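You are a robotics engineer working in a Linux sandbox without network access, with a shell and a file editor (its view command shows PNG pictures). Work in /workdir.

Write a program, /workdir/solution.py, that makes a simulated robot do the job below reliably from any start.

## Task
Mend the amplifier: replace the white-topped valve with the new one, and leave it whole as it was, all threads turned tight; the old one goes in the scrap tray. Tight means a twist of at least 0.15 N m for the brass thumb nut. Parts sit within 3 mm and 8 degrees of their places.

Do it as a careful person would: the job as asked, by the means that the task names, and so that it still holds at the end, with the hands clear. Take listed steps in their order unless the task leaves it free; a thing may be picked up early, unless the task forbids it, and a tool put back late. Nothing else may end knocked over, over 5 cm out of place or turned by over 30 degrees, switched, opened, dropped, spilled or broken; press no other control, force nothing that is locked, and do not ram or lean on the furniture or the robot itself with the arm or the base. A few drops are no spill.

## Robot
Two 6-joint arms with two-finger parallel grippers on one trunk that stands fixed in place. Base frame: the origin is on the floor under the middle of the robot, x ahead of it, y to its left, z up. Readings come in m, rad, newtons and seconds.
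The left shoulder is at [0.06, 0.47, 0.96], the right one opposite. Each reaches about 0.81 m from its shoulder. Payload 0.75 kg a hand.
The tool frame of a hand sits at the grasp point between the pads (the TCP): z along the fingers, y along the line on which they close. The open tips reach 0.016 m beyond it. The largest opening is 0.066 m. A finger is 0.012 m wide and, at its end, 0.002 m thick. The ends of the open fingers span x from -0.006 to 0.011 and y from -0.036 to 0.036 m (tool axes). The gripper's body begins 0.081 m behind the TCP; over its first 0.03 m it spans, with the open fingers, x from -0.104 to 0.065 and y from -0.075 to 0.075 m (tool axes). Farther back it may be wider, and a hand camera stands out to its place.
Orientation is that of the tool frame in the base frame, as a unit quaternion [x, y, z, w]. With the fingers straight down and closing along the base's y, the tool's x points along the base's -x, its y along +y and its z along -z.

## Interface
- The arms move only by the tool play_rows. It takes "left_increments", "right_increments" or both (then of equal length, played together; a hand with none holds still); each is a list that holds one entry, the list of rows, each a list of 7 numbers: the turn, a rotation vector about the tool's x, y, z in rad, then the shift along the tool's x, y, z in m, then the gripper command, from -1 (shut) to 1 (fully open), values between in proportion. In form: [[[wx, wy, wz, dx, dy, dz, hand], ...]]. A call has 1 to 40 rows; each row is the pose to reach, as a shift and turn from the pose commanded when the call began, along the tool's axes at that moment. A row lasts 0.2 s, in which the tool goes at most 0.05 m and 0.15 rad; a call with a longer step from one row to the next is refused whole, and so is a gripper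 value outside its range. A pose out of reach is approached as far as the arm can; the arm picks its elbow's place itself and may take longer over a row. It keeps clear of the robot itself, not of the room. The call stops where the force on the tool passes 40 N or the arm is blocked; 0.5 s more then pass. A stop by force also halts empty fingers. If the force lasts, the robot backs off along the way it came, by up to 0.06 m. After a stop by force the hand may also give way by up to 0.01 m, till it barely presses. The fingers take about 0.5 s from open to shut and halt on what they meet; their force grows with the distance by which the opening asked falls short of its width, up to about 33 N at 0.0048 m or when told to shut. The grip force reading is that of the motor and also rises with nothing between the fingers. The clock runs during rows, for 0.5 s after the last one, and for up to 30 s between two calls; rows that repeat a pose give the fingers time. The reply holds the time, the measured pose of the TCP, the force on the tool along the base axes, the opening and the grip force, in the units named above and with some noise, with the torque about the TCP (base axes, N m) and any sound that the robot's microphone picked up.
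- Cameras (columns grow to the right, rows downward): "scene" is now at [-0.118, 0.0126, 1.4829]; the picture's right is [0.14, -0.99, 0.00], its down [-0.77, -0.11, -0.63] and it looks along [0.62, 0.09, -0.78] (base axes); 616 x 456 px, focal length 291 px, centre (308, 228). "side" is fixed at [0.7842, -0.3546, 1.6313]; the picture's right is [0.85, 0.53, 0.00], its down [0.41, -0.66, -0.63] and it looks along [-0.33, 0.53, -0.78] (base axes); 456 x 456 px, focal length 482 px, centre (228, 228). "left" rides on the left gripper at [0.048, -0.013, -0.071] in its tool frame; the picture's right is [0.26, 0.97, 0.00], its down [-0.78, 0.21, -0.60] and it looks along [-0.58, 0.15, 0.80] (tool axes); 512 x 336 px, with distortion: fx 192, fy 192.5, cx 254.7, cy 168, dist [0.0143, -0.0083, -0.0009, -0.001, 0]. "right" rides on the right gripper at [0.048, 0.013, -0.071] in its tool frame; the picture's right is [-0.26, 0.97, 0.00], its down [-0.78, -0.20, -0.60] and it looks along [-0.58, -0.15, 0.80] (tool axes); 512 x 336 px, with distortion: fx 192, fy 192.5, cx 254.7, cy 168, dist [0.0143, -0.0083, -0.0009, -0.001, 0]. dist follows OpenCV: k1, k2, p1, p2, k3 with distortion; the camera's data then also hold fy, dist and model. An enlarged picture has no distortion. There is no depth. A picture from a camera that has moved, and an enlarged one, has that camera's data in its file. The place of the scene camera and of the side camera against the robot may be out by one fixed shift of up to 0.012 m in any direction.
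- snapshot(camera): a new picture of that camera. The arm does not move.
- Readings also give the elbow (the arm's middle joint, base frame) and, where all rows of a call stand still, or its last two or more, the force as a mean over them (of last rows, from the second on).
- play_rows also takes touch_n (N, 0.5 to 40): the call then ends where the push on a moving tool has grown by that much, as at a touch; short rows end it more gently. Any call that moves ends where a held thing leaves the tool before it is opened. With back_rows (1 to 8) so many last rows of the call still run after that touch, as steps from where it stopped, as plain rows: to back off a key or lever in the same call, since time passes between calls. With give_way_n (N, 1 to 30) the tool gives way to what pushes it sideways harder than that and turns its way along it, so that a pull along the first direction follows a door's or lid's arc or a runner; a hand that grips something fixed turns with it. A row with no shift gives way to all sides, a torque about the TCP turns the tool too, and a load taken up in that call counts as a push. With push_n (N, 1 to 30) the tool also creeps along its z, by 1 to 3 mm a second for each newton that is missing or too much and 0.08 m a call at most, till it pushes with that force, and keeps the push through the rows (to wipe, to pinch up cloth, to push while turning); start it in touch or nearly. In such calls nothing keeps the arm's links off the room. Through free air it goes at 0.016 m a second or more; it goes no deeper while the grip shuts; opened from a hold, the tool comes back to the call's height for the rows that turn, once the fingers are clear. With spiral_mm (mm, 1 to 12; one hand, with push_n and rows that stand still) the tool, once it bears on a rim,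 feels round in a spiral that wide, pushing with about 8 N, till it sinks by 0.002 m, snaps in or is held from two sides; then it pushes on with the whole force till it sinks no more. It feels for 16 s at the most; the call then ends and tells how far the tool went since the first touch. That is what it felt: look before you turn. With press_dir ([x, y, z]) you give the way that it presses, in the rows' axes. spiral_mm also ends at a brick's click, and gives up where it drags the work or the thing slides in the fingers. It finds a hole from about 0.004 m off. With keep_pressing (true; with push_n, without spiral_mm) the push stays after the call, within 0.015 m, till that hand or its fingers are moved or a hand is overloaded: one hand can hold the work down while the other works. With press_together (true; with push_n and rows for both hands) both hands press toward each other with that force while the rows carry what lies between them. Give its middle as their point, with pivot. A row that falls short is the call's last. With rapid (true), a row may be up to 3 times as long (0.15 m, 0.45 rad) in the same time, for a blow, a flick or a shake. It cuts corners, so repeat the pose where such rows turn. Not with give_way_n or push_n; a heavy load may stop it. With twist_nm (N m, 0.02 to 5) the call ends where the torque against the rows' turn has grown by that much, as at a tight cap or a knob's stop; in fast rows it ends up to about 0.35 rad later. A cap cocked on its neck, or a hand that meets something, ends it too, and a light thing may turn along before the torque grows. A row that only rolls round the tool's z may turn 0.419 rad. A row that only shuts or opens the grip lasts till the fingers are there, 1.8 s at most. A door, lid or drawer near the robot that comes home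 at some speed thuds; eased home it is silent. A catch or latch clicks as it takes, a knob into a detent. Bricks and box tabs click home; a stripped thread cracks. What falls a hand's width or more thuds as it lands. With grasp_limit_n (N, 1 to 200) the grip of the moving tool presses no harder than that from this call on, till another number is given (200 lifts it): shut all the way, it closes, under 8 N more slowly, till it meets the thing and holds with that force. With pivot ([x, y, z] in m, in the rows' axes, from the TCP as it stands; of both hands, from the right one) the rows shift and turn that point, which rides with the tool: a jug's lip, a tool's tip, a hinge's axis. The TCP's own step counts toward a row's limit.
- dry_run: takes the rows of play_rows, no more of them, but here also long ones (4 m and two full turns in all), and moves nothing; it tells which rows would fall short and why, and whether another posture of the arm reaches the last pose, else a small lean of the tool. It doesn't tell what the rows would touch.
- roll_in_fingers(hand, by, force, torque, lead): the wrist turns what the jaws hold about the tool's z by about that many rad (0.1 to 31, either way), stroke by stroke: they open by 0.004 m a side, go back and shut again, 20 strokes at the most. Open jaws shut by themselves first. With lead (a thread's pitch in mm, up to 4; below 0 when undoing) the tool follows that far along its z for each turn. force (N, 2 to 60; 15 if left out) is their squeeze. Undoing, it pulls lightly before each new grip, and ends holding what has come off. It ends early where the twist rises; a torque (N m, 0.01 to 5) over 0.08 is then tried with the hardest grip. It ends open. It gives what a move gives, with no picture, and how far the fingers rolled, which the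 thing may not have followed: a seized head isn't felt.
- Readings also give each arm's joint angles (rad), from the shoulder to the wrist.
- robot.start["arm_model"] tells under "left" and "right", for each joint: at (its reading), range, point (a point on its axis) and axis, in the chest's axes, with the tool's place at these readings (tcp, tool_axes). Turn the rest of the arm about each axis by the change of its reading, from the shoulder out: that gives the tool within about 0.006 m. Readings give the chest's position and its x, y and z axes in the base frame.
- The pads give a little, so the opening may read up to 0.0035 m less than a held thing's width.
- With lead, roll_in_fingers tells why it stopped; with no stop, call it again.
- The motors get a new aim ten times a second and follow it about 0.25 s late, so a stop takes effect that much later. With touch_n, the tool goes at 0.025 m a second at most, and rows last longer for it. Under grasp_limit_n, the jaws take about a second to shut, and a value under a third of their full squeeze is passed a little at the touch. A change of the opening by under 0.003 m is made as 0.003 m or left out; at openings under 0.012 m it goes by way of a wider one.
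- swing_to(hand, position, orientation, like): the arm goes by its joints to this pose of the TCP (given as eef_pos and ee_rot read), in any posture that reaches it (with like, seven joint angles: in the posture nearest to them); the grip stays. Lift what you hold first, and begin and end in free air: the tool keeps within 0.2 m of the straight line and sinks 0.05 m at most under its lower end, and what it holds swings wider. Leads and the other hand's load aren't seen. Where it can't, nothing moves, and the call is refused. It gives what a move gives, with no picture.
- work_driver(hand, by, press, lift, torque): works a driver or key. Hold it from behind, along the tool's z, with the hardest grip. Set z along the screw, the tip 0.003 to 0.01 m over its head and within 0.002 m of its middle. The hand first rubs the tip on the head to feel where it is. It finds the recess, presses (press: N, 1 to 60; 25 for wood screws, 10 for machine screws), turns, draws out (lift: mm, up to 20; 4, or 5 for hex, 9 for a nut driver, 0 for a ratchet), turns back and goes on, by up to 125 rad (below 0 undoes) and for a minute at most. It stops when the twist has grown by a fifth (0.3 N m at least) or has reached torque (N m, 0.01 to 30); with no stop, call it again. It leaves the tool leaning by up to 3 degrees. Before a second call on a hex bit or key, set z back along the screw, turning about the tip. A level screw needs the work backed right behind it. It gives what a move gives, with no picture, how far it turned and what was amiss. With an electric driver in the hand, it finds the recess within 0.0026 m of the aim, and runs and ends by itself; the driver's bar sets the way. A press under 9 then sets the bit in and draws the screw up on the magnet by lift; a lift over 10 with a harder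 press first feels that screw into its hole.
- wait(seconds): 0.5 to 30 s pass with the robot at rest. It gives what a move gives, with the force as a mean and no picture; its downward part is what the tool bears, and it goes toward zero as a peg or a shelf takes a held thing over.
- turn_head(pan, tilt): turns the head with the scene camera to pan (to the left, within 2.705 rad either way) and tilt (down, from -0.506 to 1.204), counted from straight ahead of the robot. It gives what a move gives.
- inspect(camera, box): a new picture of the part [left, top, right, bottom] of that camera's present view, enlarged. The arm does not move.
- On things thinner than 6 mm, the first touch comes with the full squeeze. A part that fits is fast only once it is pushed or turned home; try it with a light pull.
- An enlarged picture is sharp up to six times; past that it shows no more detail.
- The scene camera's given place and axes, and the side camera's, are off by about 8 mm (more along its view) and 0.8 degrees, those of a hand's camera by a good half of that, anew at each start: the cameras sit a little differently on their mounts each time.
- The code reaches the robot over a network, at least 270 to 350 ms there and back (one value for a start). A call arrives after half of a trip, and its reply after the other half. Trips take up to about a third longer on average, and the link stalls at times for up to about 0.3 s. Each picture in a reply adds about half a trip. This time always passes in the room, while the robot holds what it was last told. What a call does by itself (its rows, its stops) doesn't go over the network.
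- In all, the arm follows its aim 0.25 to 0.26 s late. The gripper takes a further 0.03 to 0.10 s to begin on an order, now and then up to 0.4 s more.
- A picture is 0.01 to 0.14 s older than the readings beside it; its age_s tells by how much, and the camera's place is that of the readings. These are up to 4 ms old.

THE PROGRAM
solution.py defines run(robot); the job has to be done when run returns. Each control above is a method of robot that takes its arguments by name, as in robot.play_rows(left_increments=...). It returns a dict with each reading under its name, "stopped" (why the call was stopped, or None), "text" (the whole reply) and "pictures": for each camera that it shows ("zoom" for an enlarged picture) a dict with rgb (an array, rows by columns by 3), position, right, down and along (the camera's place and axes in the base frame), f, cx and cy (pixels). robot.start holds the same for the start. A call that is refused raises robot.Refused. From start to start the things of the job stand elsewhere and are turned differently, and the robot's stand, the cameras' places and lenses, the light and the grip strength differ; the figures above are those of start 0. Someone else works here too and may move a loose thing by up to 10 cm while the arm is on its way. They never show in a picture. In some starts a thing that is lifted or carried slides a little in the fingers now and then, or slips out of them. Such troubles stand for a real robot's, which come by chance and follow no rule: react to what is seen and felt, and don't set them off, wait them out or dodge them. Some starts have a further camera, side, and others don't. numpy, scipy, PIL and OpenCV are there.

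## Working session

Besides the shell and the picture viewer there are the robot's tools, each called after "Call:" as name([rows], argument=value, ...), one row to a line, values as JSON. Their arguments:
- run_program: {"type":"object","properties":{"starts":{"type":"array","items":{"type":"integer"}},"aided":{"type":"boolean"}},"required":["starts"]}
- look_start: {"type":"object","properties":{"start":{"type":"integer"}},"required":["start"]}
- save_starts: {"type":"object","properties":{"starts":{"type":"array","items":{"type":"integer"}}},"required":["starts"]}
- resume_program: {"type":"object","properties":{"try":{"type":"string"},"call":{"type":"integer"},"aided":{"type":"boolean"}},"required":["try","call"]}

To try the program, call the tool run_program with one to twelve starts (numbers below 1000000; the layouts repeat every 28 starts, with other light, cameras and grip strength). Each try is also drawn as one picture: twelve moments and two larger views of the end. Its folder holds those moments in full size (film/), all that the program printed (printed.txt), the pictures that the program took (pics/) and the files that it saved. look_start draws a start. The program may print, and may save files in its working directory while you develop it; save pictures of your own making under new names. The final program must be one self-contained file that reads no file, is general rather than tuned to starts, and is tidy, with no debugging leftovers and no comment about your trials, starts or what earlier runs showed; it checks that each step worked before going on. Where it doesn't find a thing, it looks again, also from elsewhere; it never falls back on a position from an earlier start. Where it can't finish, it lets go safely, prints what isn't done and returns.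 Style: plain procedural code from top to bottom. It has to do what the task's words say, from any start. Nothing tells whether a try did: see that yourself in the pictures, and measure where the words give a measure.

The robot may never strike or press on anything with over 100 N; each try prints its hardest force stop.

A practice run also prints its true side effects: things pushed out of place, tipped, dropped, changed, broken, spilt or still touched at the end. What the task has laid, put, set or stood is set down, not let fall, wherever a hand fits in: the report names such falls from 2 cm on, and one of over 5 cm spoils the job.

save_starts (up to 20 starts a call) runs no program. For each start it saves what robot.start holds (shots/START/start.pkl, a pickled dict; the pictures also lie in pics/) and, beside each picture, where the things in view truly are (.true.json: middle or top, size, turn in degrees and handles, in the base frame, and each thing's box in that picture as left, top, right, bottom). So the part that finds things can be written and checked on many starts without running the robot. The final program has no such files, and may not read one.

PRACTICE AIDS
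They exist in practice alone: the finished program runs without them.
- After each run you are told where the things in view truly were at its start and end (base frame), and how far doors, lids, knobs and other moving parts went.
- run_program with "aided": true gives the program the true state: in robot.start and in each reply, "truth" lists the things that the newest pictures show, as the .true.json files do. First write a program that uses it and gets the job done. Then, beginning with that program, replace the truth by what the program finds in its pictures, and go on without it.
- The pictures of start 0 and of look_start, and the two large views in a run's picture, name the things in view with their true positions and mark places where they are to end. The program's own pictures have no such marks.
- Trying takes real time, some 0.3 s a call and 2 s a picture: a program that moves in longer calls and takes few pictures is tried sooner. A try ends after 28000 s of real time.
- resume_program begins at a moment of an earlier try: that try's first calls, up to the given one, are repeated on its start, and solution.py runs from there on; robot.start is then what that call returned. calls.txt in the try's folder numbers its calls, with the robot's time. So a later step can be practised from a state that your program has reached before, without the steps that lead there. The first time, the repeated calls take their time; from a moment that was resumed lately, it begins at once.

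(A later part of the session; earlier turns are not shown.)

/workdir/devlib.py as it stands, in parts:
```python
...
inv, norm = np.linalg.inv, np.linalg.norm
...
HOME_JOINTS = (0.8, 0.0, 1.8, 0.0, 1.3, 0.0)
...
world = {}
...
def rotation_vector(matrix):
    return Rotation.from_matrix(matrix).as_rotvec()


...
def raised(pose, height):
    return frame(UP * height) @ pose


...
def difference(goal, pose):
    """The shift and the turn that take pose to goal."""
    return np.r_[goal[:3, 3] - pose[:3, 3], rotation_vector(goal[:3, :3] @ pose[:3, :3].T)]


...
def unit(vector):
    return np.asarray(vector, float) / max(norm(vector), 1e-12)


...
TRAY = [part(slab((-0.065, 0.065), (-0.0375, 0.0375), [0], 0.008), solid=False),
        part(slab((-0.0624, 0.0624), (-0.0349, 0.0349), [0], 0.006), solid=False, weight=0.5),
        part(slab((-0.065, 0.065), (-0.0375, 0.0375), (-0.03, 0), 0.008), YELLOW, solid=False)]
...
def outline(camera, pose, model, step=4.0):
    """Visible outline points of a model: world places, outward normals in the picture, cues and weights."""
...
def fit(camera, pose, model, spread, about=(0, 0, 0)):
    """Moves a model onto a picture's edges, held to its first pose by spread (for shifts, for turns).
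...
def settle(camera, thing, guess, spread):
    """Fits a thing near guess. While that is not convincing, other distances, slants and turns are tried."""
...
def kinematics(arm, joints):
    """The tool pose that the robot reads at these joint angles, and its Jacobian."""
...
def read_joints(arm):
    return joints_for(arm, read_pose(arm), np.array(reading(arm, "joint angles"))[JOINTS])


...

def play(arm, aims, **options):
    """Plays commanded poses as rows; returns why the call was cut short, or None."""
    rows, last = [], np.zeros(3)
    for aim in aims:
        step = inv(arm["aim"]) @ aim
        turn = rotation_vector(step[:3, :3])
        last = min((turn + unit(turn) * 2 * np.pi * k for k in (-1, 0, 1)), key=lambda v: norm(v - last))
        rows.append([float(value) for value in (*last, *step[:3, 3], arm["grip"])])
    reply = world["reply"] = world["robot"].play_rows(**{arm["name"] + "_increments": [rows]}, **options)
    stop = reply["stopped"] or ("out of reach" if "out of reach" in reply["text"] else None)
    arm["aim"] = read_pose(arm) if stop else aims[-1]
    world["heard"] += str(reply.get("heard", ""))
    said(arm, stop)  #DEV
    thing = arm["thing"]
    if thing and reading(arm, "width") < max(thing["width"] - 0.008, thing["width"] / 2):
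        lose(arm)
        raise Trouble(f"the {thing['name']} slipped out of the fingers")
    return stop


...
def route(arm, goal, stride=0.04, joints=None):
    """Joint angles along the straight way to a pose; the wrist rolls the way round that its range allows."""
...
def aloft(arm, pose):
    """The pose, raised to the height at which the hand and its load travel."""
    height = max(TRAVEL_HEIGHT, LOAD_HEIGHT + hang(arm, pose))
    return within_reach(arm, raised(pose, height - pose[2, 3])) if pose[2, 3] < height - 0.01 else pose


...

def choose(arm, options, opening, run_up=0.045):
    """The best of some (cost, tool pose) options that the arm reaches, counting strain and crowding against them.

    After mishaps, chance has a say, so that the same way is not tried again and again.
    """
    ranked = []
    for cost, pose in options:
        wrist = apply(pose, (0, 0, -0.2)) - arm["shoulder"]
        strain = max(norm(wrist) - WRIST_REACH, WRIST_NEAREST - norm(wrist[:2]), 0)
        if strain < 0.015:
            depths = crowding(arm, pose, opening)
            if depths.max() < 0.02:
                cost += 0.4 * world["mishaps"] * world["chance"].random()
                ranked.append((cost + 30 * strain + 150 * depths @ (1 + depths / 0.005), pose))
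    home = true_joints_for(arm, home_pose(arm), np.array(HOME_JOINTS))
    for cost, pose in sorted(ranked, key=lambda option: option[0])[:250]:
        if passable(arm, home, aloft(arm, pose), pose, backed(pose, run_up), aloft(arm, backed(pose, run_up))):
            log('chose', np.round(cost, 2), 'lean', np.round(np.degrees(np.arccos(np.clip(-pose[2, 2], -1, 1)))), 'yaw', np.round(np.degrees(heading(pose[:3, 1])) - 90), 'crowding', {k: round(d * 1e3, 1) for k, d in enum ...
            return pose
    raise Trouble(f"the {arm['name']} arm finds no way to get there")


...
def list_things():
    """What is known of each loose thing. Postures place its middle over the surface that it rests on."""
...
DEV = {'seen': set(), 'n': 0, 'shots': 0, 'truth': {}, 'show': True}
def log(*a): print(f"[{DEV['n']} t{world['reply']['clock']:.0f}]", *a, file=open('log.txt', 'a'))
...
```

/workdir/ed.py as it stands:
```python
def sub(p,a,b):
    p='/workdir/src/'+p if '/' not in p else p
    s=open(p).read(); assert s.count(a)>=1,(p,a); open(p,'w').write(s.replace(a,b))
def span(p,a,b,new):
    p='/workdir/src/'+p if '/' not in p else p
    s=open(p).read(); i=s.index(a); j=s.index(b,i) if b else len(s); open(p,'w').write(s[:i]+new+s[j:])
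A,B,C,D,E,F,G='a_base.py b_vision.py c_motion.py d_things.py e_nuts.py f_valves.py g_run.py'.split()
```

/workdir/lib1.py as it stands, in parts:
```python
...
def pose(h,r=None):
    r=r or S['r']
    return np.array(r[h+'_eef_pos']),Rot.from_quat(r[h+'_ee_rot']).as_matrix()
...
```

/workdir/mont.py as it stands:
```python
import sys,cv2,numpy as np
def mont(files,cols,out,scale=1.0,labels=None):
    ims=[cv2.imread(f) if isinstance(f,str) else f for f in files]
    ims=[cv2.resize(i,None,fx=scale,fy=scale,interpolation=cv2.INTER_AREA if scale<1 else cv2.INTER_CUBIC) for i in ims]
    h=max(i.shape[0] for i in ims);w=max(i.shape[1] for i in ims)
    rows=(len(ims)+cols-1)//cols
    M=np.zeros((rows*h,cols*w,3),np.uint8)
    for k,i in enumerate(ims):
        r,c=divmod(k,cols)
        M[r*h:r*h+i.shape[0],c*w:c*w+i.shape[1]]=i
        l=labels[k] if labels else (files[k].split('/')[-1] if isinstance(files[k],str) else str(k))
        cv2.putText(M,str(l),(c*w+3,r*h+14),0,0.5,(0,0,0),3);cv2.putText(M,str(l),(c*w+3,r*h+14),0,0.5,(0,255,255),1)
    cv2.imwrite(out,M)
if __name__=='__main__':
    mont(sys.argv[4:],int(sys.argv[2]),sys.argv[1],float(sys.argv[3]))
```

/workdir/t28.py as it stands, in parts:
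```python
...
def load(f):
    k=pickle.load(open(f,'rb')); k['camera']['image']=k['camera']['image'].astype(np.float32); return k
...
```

```bash
cd /workdir && cut -c1-480 runs/058_start115/log.txt
```

```text
[2 t2] 0.29 0.0 0 5 0.3s None 'every row is in reach' None
[3 t2] 0.29 0.0 3 5 0.3s None 'every row is in reach' None
[4 t2] 0.29 0.4 0 8 0.3s None 'every row is in reach' None
[5 t2] 0.29 0.4 3 8 0.3s None 'every row is in reach' None
[6 t2] 0.29 0.6 0 9 0.3s None 'every row is in reach' None
[7 t2] 0.29 0.6 3 9 0.3s None "left hand would fall short: row 9 (row 9: the arm would meet the robot's body; short by 0.009 m and 0.035 rad; no clear posture reaches the last pose from here; it does with the tool turned by [-0.157, 0.175, -0.105] rad about the base axes)" None
[8 t2] 0.29 0.75 0 11 0.3s None 'every row is in reach' None
[9 t2] 0.29 0.75 3 11 0.3s None "left hand would fall short: row 11 (row 11: the arm would meet the robot's body; short by 0.03 m and 0.052 rad; no clear posture reaches the last pose from here; it does with the tool turned by [0.0, 0.262, 0.0] rad about the base axes)" None
[10 t2] 0.29 0.85 0 12 0.3s None 'every row is in reach' None
[11 t2] 0.29 0.85 3 12 0.3s None "left hand would fall short: row 12 (row 12: the arm would meet the robot's body; short by 0.043 m and 0.035 rad; no clear posture reaches the last pose from here; it does with the tool turned by [0.0, 0.524, -0.017] rad about the base axes)" None
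[12 t2] 0.33 0.0 0 5 0.3s None 'every row is in reach' None
[13 t2] 0.33 0.0 3 5 0.4s None 'every row is in reach' None
[14 t2] 0.33 0.4 0 8 0.3s None 'every row is in reach' None
[15 t2] 0.33 0.4 3 8 0.3s None 'every row is in reach' None
[16 t2] 0.33 0.6 0 9 0.3s None 'every row is in reach' None
[17 t2] 0.33 0.6 3 9 0.3s None 'every row is in reach' None
[18 t2] 0.33 0.75 0 11 0.3s None 'every row is in reach' None
[19 t2] 0.33 0.75 3 11 0.3s None "left hand would fall short: row 11 (row 11: the arm would meet the robot's body; short by 0.024 m and 0.035 rad; no clear posture reaches the last pose from here; it does with the tool turned by [-0.14, 0.175, -0.122] rad about the base axes)" None
[20 t2] 0.33 0.85 0 12 0.3s None 'every row is in reach' None
[21 t2] 0.33 0.85 3 12 0.3s None "left hand would fall short: row 12 (row 12: the arm would meet the robot's body; short by 0.039 m and 0.017 rad; no clear posture reaches the last pose from here; it does with the tool turned by [0.0, 0.262, 0.0] rad about the base axes)" None
[22 t2] 0.37 0.0 0 5 0.3s None 'every row is in reach' None
[23 t2] 0.37 0.0 3 5 0.3s None 'every row is in reach' None
[24 t2] 0.37 0.4 0 8 0.3s None 'every row is in reach' None
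[25 t2] 0.37 0.4 3 8 0.3s None 'every row is in reach' None
[26 t2] 0.37 0.6 0 9 0.3s None 'every row is in reach' None
[27 t2] 0.37 0.6 3 9 0.5s None 'every row is in reach' None
[28 t2] 0.37 0.75 0 11 0.5s None 'every row is in reach' None
[29 t2] 0.37 0.75 3 11 0.4s None 'every row is in reach' None
[30 t2] 0.37 0.85 0 12 0.3s None 'every row is in reach' None
[31 t2] 0.37 0.85 3 12 0.3s None 'every row is in reach' None
[31 t2] ['stopped', 'text', 'every row is in reach', 'truth', 'pictures']
```

```bash
cd /workdir && python3 - <<'EOF'
from ed import *
# rows and the body check
span(C, 'def play(arm, aims, **options):', '    stop = reply["stopped"]', '''def increments(arm, aims):
    """Commanded poses as the rows that the robot takes."""
    rows, last = [], np.zeros(3)
    for aim in aims:
        step = inv(arm["aim"]) @ aim
        turn = rotation_vector(step[:3, :3])
        last = min((turn + unit(turn) * 2 * np.pi * k for k in (-1, 0, 1)), key=lambda v: norm(v - last))
        rows.append([float(value) for value in (*last, *step[:3, 3], arm["grip"])])
    return {arm["name"] + "_increments": [rows]}


def play(arm, aims, **options):
    """Plays commanded poses; returns why the call was cut short, or None."""
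    reply = world["reply"] = world["robot"].play_rows(**increments(arm, aims), **options)
''')
sub(C, '''def choose(arm, options, opening, run_up=0.045):''', '''def meets_body(arm, home, pose):
    """Asks the robot whether the hand would meet the robot's own body on the way down to a pose."""
    here, above = read_joints(arm), route(arm, aloft(arm, pose), 0.1, home)[-1]
    path = np.vstack([np.linspace(here, here + (0, -0.2, 0, 0, 0, 0), 3), np.linspace(here + (0, -0.2, 0, 0, 0, 0), above, 12),
                      route(arm, pose, 0.1, above)])
    aims = [kinematics(arm, joints)[0] for joints in path]
    answer = world["robot"].dry_run(**increments(arm, aims + [raised(aims[-1], -0.008)]))["text"]
    if "every row" not in answer: log('dry', answer[:150])  #DEV
    return "body" in answer


def choose(arm, options, opening, run_up=0.045):''')
EOF
python3 build.py lib; cat > t39.py <<'EOF'
import pickle, glob, sys, numpy as np
import devlib as L
from devlib import *
L.DEV['show'] = False; L.log = lambda *a: None; L.list_things()
w, n = pickle.load(open('runs/057_start115/cp_put_on_the_bar.pkl', 'rb')); arm = w['left']; world['chest'] = w['chest']
q = np.array(HOME_JOINTS); print('shoulder joint up/down', kinematics(arm, q)[0][:3, 3], kinematics(arm, q + (0, -0.2, 0, 0, 0, 0))[0][:3, 3])
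for d in sorted(glob.glob('runs/05[157]_start*') + glob.glob('runs/04[0-9]_start*')):
    for f in sorted(glob.glob(d + '/k*_tray.pkl'))[-2:]:
        k = pickle.load(open(f, 'rb')); cam = dict(k['camera'], image=k['camera']['image'].astype(np.float32))
        p0, q0 = fit(cam, k['guess'], TRAY, (0.006, 0.1))
        p1, q1 = settle(cam, world['tray'], k['guess'], (0.006, 0.1))
        print(f[5:], len(outline(cam, k['guess'], TRAY)[0]), '%.2f' % q0, np.round(difference(p0, k['guess']) * [1e3, 1e3, 1e3, 57, 57, 57]), '%.2f' % q1, np.round(difference(p1, k['guess']) * [1e3, 1e3, 1e3, 57, 57, 57]), 'z %.3f' % (p1[2, 3] - k['amplifier'][2, 3]))
EOF
python3 t39.py; python3 mont.py v/m.png 2 1.0 runs/057_start105/f0302_026.jpg runs/057_start105/f0347_038.jpg
```

```text
shoulder joint up/down [0.3106 0.2117 0.9924] [0.3012 0.2215 1.0633]
041_start32/k0316_tray.pkl 219 0.91 [ 1.  0.  1. -0. -2. -0.] 0.91 [ 1.  0.  1. -0. -2. -0.] z 0.043
041_start32/k0331_tray.pkl 550 0.94 [ 0. -0. -0. -1.  1.  0.] 0.94 [ 0. -0. -0. -1.  1.  0.] z 0.043
041_start39/k0210_tray.pkl 192 0.85 [ 1. -0.  1. -1.  1. -0.] 0.85 [ 1. -0.  1. -1.  1. -0.] z 0.043
041_start39/k0226_tray.pkl 572 0.92 [ 0.  0. -1.  1. -2.  0.] 0.92 [ 0.  0. -1.  1. -2.  0.] z 0.042
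041_start44/k0304_tray.pkl 153 0.94 [ 0. -1.  4. -0. -1. -0.] 0.94 [ 0. -1.  4. -0. -1. -0.] z 0.047
041_start44/k0319_tray.pkl 502 0.79 [ 0. -1. -4.  0.  6.  0.] 0.97 [-3. -1. -4.  0.  0.  0.] z 0.043
041_start50/k0210_tray.pkl 208 0.84 [ 1. -2.  1.  0. -0. -0.] 0.84 [ 2. -4.  1.  6. -1. -0.] z 0.039
041_start50/k0226_tray.pkl 559 0.98 [ 1.  2. -0. -6.  1. -0.] 0.98 [ 1.  2. -0. -6.  1. -0.] z 0.039
041_start54/k0232_tray.pkl 255 0.93 [-1.  1.  1. -1. -1. -0.] 0.93 [-1.  1.  1. -1. -1. -0.] z 0.042
041_start54/k0246_tray.pkl 562 0.94 [ 1. -0. -0.  0.  0.  0.] 0.94 [ 1. -0. -0.  0.  0.  0.] z 0.042
043_start39/k0217_tray.pkl 191 0.86 [ 1.  0.  0.  1. -1. -0.] 0.86 [ 1.  0.  0.  1. -1. -0.] z 0.042
043_start39/k0233_tray.pkl 561 0.94 [ 0.  0.  0. -1.  1.  0.] 0.94 [ 0.  0.  0. -1.  1.  0.] z 0.042
043_start46/k0359_tray.pkl 186 0.93 [ 0. -0. -0.  1. -1.  0.] 0.93 [ 0. -0. -0.  1. -1.  0.] z 0.041
043_start46/k0373_tray.pkl 562 0.94 [ 1. -0. -0.  0.  0.  0.] 0.94 [ 1. -0. -0.  0.  0.  0.] z 0.041
045_start31/k0227_tray.pkl 190 0.87 [-0.  0.  1. -1. -1. -0.] 0.87 [-0.  0.  1. -1. -1. -0.] z 0.042
045_start31/k0242_tray.pkl 562 0.94 [ 0.  0. -0. -0.  1.  0.] 0.94 [ 0.  0. -0. -0.  1.  0.] z 0.042
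045_start38/k0312_tray.pkl 189 0.91 [ 0.  0.  1. -1. -1. -0.] 0.91 [ 0.  0.  1. -1. -1. -0.] z 0.043
045_start38/k0330_tray.pkl 551 0.94 [-0. -0. -0.  0.  0.  0.] 0.94 [-0. -0. -0.  0.  0.  0.] z 0.042
045_start49/k0340_tray.pkl 214 0.83 [-0.  1.  2. -6. -3. -1.] 0.85 [ 2.  0. -1. -1.  1.  0.] z 0.041
045_start49/k0355_tray.pkl 549 0.75 [ 1.  0.  0.  1.  1. -0.] 0.93 [-2.  0.  1.  1. -1. -0.] z 0.042
045_start50/k0213_tray.pkl 202 0.85 [ 1. -2.  0.  1. -0. -0.] 0.85 [ 1. -2.  0.  1. -0. -0.] z 0.039
045_start50/k0228_tray.pkl 559 0.99 [ 0.  0. -0. -1. -0. -0.] 0.99 [ 0.  0. -0. -1. -0. -0.] z 0.039
045_start53/k0332_tray.pkl 188 0.87 [-1. -0.  1. -0. -1. -0.] 0.87 [-1. -0.  1. -0. -1. -0.] z 0.041
045_start53/k0350_tray.pkl 548 0.98 [ 0.  0.  0.  0. -0.  0.] 0.98 [ 0.  0.  0.  0. -0.  0.] z 0.041
048_start33/k0241_tray.pkl 179 0.91 [-1. -1.  1.  0. -1. -0.] 0.91 [-1. -1.  1.  0. -1. -0.] z 0.042
048_start33/k0257_tray.pkl 558 0.95 [ 0.  0. -0. -1.  1.  0.] 0.95 [ 0.  0. -0. -1.  1.  0.] z 0.042
048_start37/k0314_tray.pkl 184 0.86 [ 0. -1.  1. -2. -0. -0.] 0.86 [ 0. -1.  1. -2. -0. -0.] z 0.043
048_start37/k0332_tray.pkl 558 0.93 [ 1.  0. -1.  2.  1.  0.] 0.93 [ 1.  0. -1.  2.  1.  0.] z 0.042
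048_start40/k0331_tray.pkl 192 0.93 [-0. -1.  1.  1. -0. -0.] 0.93 [-0. -1.  1.  1. -0. -0.] z 0.043
048_start40/k0348_tray.pkl 555 0.94 [ 0.  0. -1. -1.  0.  0.] 0.94 [ 0.  0. -1. -1.  0.  0.] z 0.042
048_start56/k0215_tray.pkl 187 0.92 [ 1.  1.  1. -1.  2. -0.] 0.92 [ 1.  1.  1. -1.  2. -0.] z 0.043
048_start56/k0230_tray.pkl 542 0.96 [-0.  0. -1.  0. -3.  0.] 0.96 [-0.  0. -1.  0. -3.  0.] z 0.042
048_start57/k0325_tray.pkl 182 0.93 [-0. -1.  1.  1.  0. -0.] 0.93 [-0. -1.  1.  1.  0. -0.] z 0.043
048_start57/k0341_tray.pkl 554 0.99 [ 0.  0. -1. -1. -1.  0.] 0.99 [ 0.  0. -1. -1. -1.  0.] z 0.042
048_start64/k0311_tray.pkl 188 0.89 [-0. -0.  0. -1. -0. -0.] 0.89 [-0. -0.  0. -1. -0. -0.] z 0.041
048_start64/k0326_tray.pkl 553 0.96 [ 0. -0.  0.  0. -0.  0.] 0.96 [ 0. -0.  0.  0. -0.  0.] z 0.041
051_start41/k0238_tray.pkl 225 0.82 [-0.  1. -0. -1. -2. -0.] 0.82 [-0.  1. -0. -1. -2. -0.] z 0.042
051_start41/k0253_tray.pkl 555 0.94 [ 1. -0.  0.  1.  2.  0.] 0.94 [ 1. -0.  0.  1.  2.  0.] z 0.042
051_start42/k0380_tray.pkl 199 0.92 [ 0.  1. -0. -1. -1. -0.] 0.92 [ 0.  1. -0. -1. -1. -0.] z 0.042
051_start42/k0395_tray.pkl 549 0.96 [1. 0. 0. 0. 0. 0.] 0.96 [1. 0. 0. 0. 0. 0.] z 0.042
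051_start45/k0268_tray.pkl 222 0.93 [-0. -0.  1. -0. -2. -0.] 0.93 [-0. -0.  1. -0. -2. -0.] z 0.042
051_start45/k0282_tray.pkl 558 0.95 [-0. -1. -0. -0.  1.  0.] 0.95 [-0. -1. -0. -0.  1.  0.] z 0.042
051_start47/k0266_tray.pkl 196 0.89 [-1.  1.  1.  0.  0.  0.] 0.89 [-1.  1.  1.  0.  0.  0.] z 0.041
051_start47/k0281_tray.pkl 513 0.95 [ 0. -0.  1. -0. -3. -0.] 0.95 [ 0. -0.  1. -0. -3. -0.] z 0.042
051_start48/k0238_tray.pkl 186 0.94 [ 0. -0.  2. -0.  1. -0.] 0.94 [ 0. -0.  2. -0.  1. -0.] z 0.042
051_start48/k0252_tray.pkl 567 0.94 [ 0.  1. -1. -1. -1.  0.] 0.94 [ 0.  1. -1. -1. -1.  0.] z 0.041
051_start51/k0344_tray.pkl 215 0.93 [ 0. -0.  1. -1.  0. -0.] 0.93 [ 0. -0.  1. -1.  0. -0.] z 0.042
051_start51/k0359_tray.pkl 553 0.97 [-0.  0. -0. -0. -1.  0.] 0.97 [-0.  0. -0. -0. -1.  0.] z 0.041
051_start52/k0331_tray.pkl 166 0.88 [ 0.  0.  1.  0. -1. -0.] 0.88 [ 0.  0.  1.  0. -1. -0.] z 0.042
051_start52/k0346_tray.pkl 550 0.96 [ 0.  0. -1. -1. -0.  0.] 0.96 [ 0.  0. -1. -1. -0.  0.] z 0.041
051_start55/k0237_tray.pkl 170 0.89 [ 0. -0.  0.  1. -1. -0.] 0.89 [ 0. -0.  0.  1. -1. -0.] z 0.041
051_start55/k0252_tray.pkl 557 0.96 [ 0.  0.  0. -0.  0.  0.] 0.96 [ 0.  0.  0. -0.  0.  0.] z 0.042
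051_start61/k0239_tray.pkl 163 0.87 [ 0.  0.  0. -0. -1. -0.] 0.87 [ 0.  0.  0. -0. -1. -0.] z 0.041
051_start61/k0255_tray.pkl 548 0.97 [ 0.  0. -0. -0.  0.  0.] 0.97 [ 0.  0. -0. -0.  0.  0.] z 0.041
055_start42/k0350_tray.pkl 201 0.92 [ 1.  0. -0. -1. -0. -0.] 0.92 [ 1.  0. -0. -1. -0. -0.] z 0.042
055_start42/k0365_tray.pkl 552 0.95 [ 1. -0. -0.  0. -0.  0.] 0.95 [ 1. -0. -0.  0. -0.  0.] z 0.042
055_start66/k0336_tray.pkl 264 0.94 [-0. -0.  1. -0. -1. -0.] 0.94 [-0. -0.  1. -0. -1. -0.] z 0.042
055_start66/k0350_tray.pkl 544 0.95 [-0. -0.  0.  0. -0.  0.] 0.95 [-0. -0.  0.  0. -0.  0.] z 0.042
055_start68/k0327_tray.pkl 192 0.96 [-0. -1.  1.  1. -0. -0.] 0.96 [-0. -1.  1.  1. -0. -0.] z 0.043
055_start68/k0343_tray.pkl 557 0.96 [ 0.  0. -1. -1.  0.  0.] 0.96 [ 0.  0. -1. -1.  0.  0.] z 0.042
055_start74/k0352_tray.pkl 167 0.88 [-2. -1.  0.  2. -2.  0.] 0.88 [-2. -1.  0.  2. -2.  0.] z 0.041
055_start74/k0367_tray.pkl 550 0.98 [ 1.  0. -0. -2.  1.  0.] 0.98 [ 1.  0. -0. -2.  1.  0.] z 0.041
057_start105/k0302_tray.pkl 593 0.96 [ 0. -1.  1. -0.  0. -0.] 0.96 [ 0. -1.  1. -0.  0. -0.] z 0.041
057_start105/k0347_tray.pkl 174 0.82 [-1. -1.  3. -0. -3. -0.] 0.88 [  3.   3. -29.   3.  -1.   0.] z 0.012
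057_start115/k0227_tray.pkl 250 0.88 [ 0.  0.  1. -1. -0. -0.] 0.88 [ 0.  0.  1. -1. -0. -0.] z 0.042
057_start115/k0242_tray.pkl 556 0.94 [ 0.  0. -0. -0.  0.  0.] 0.94 [ 0.  0. -0. -0.  0.  0.] z 0.042
```

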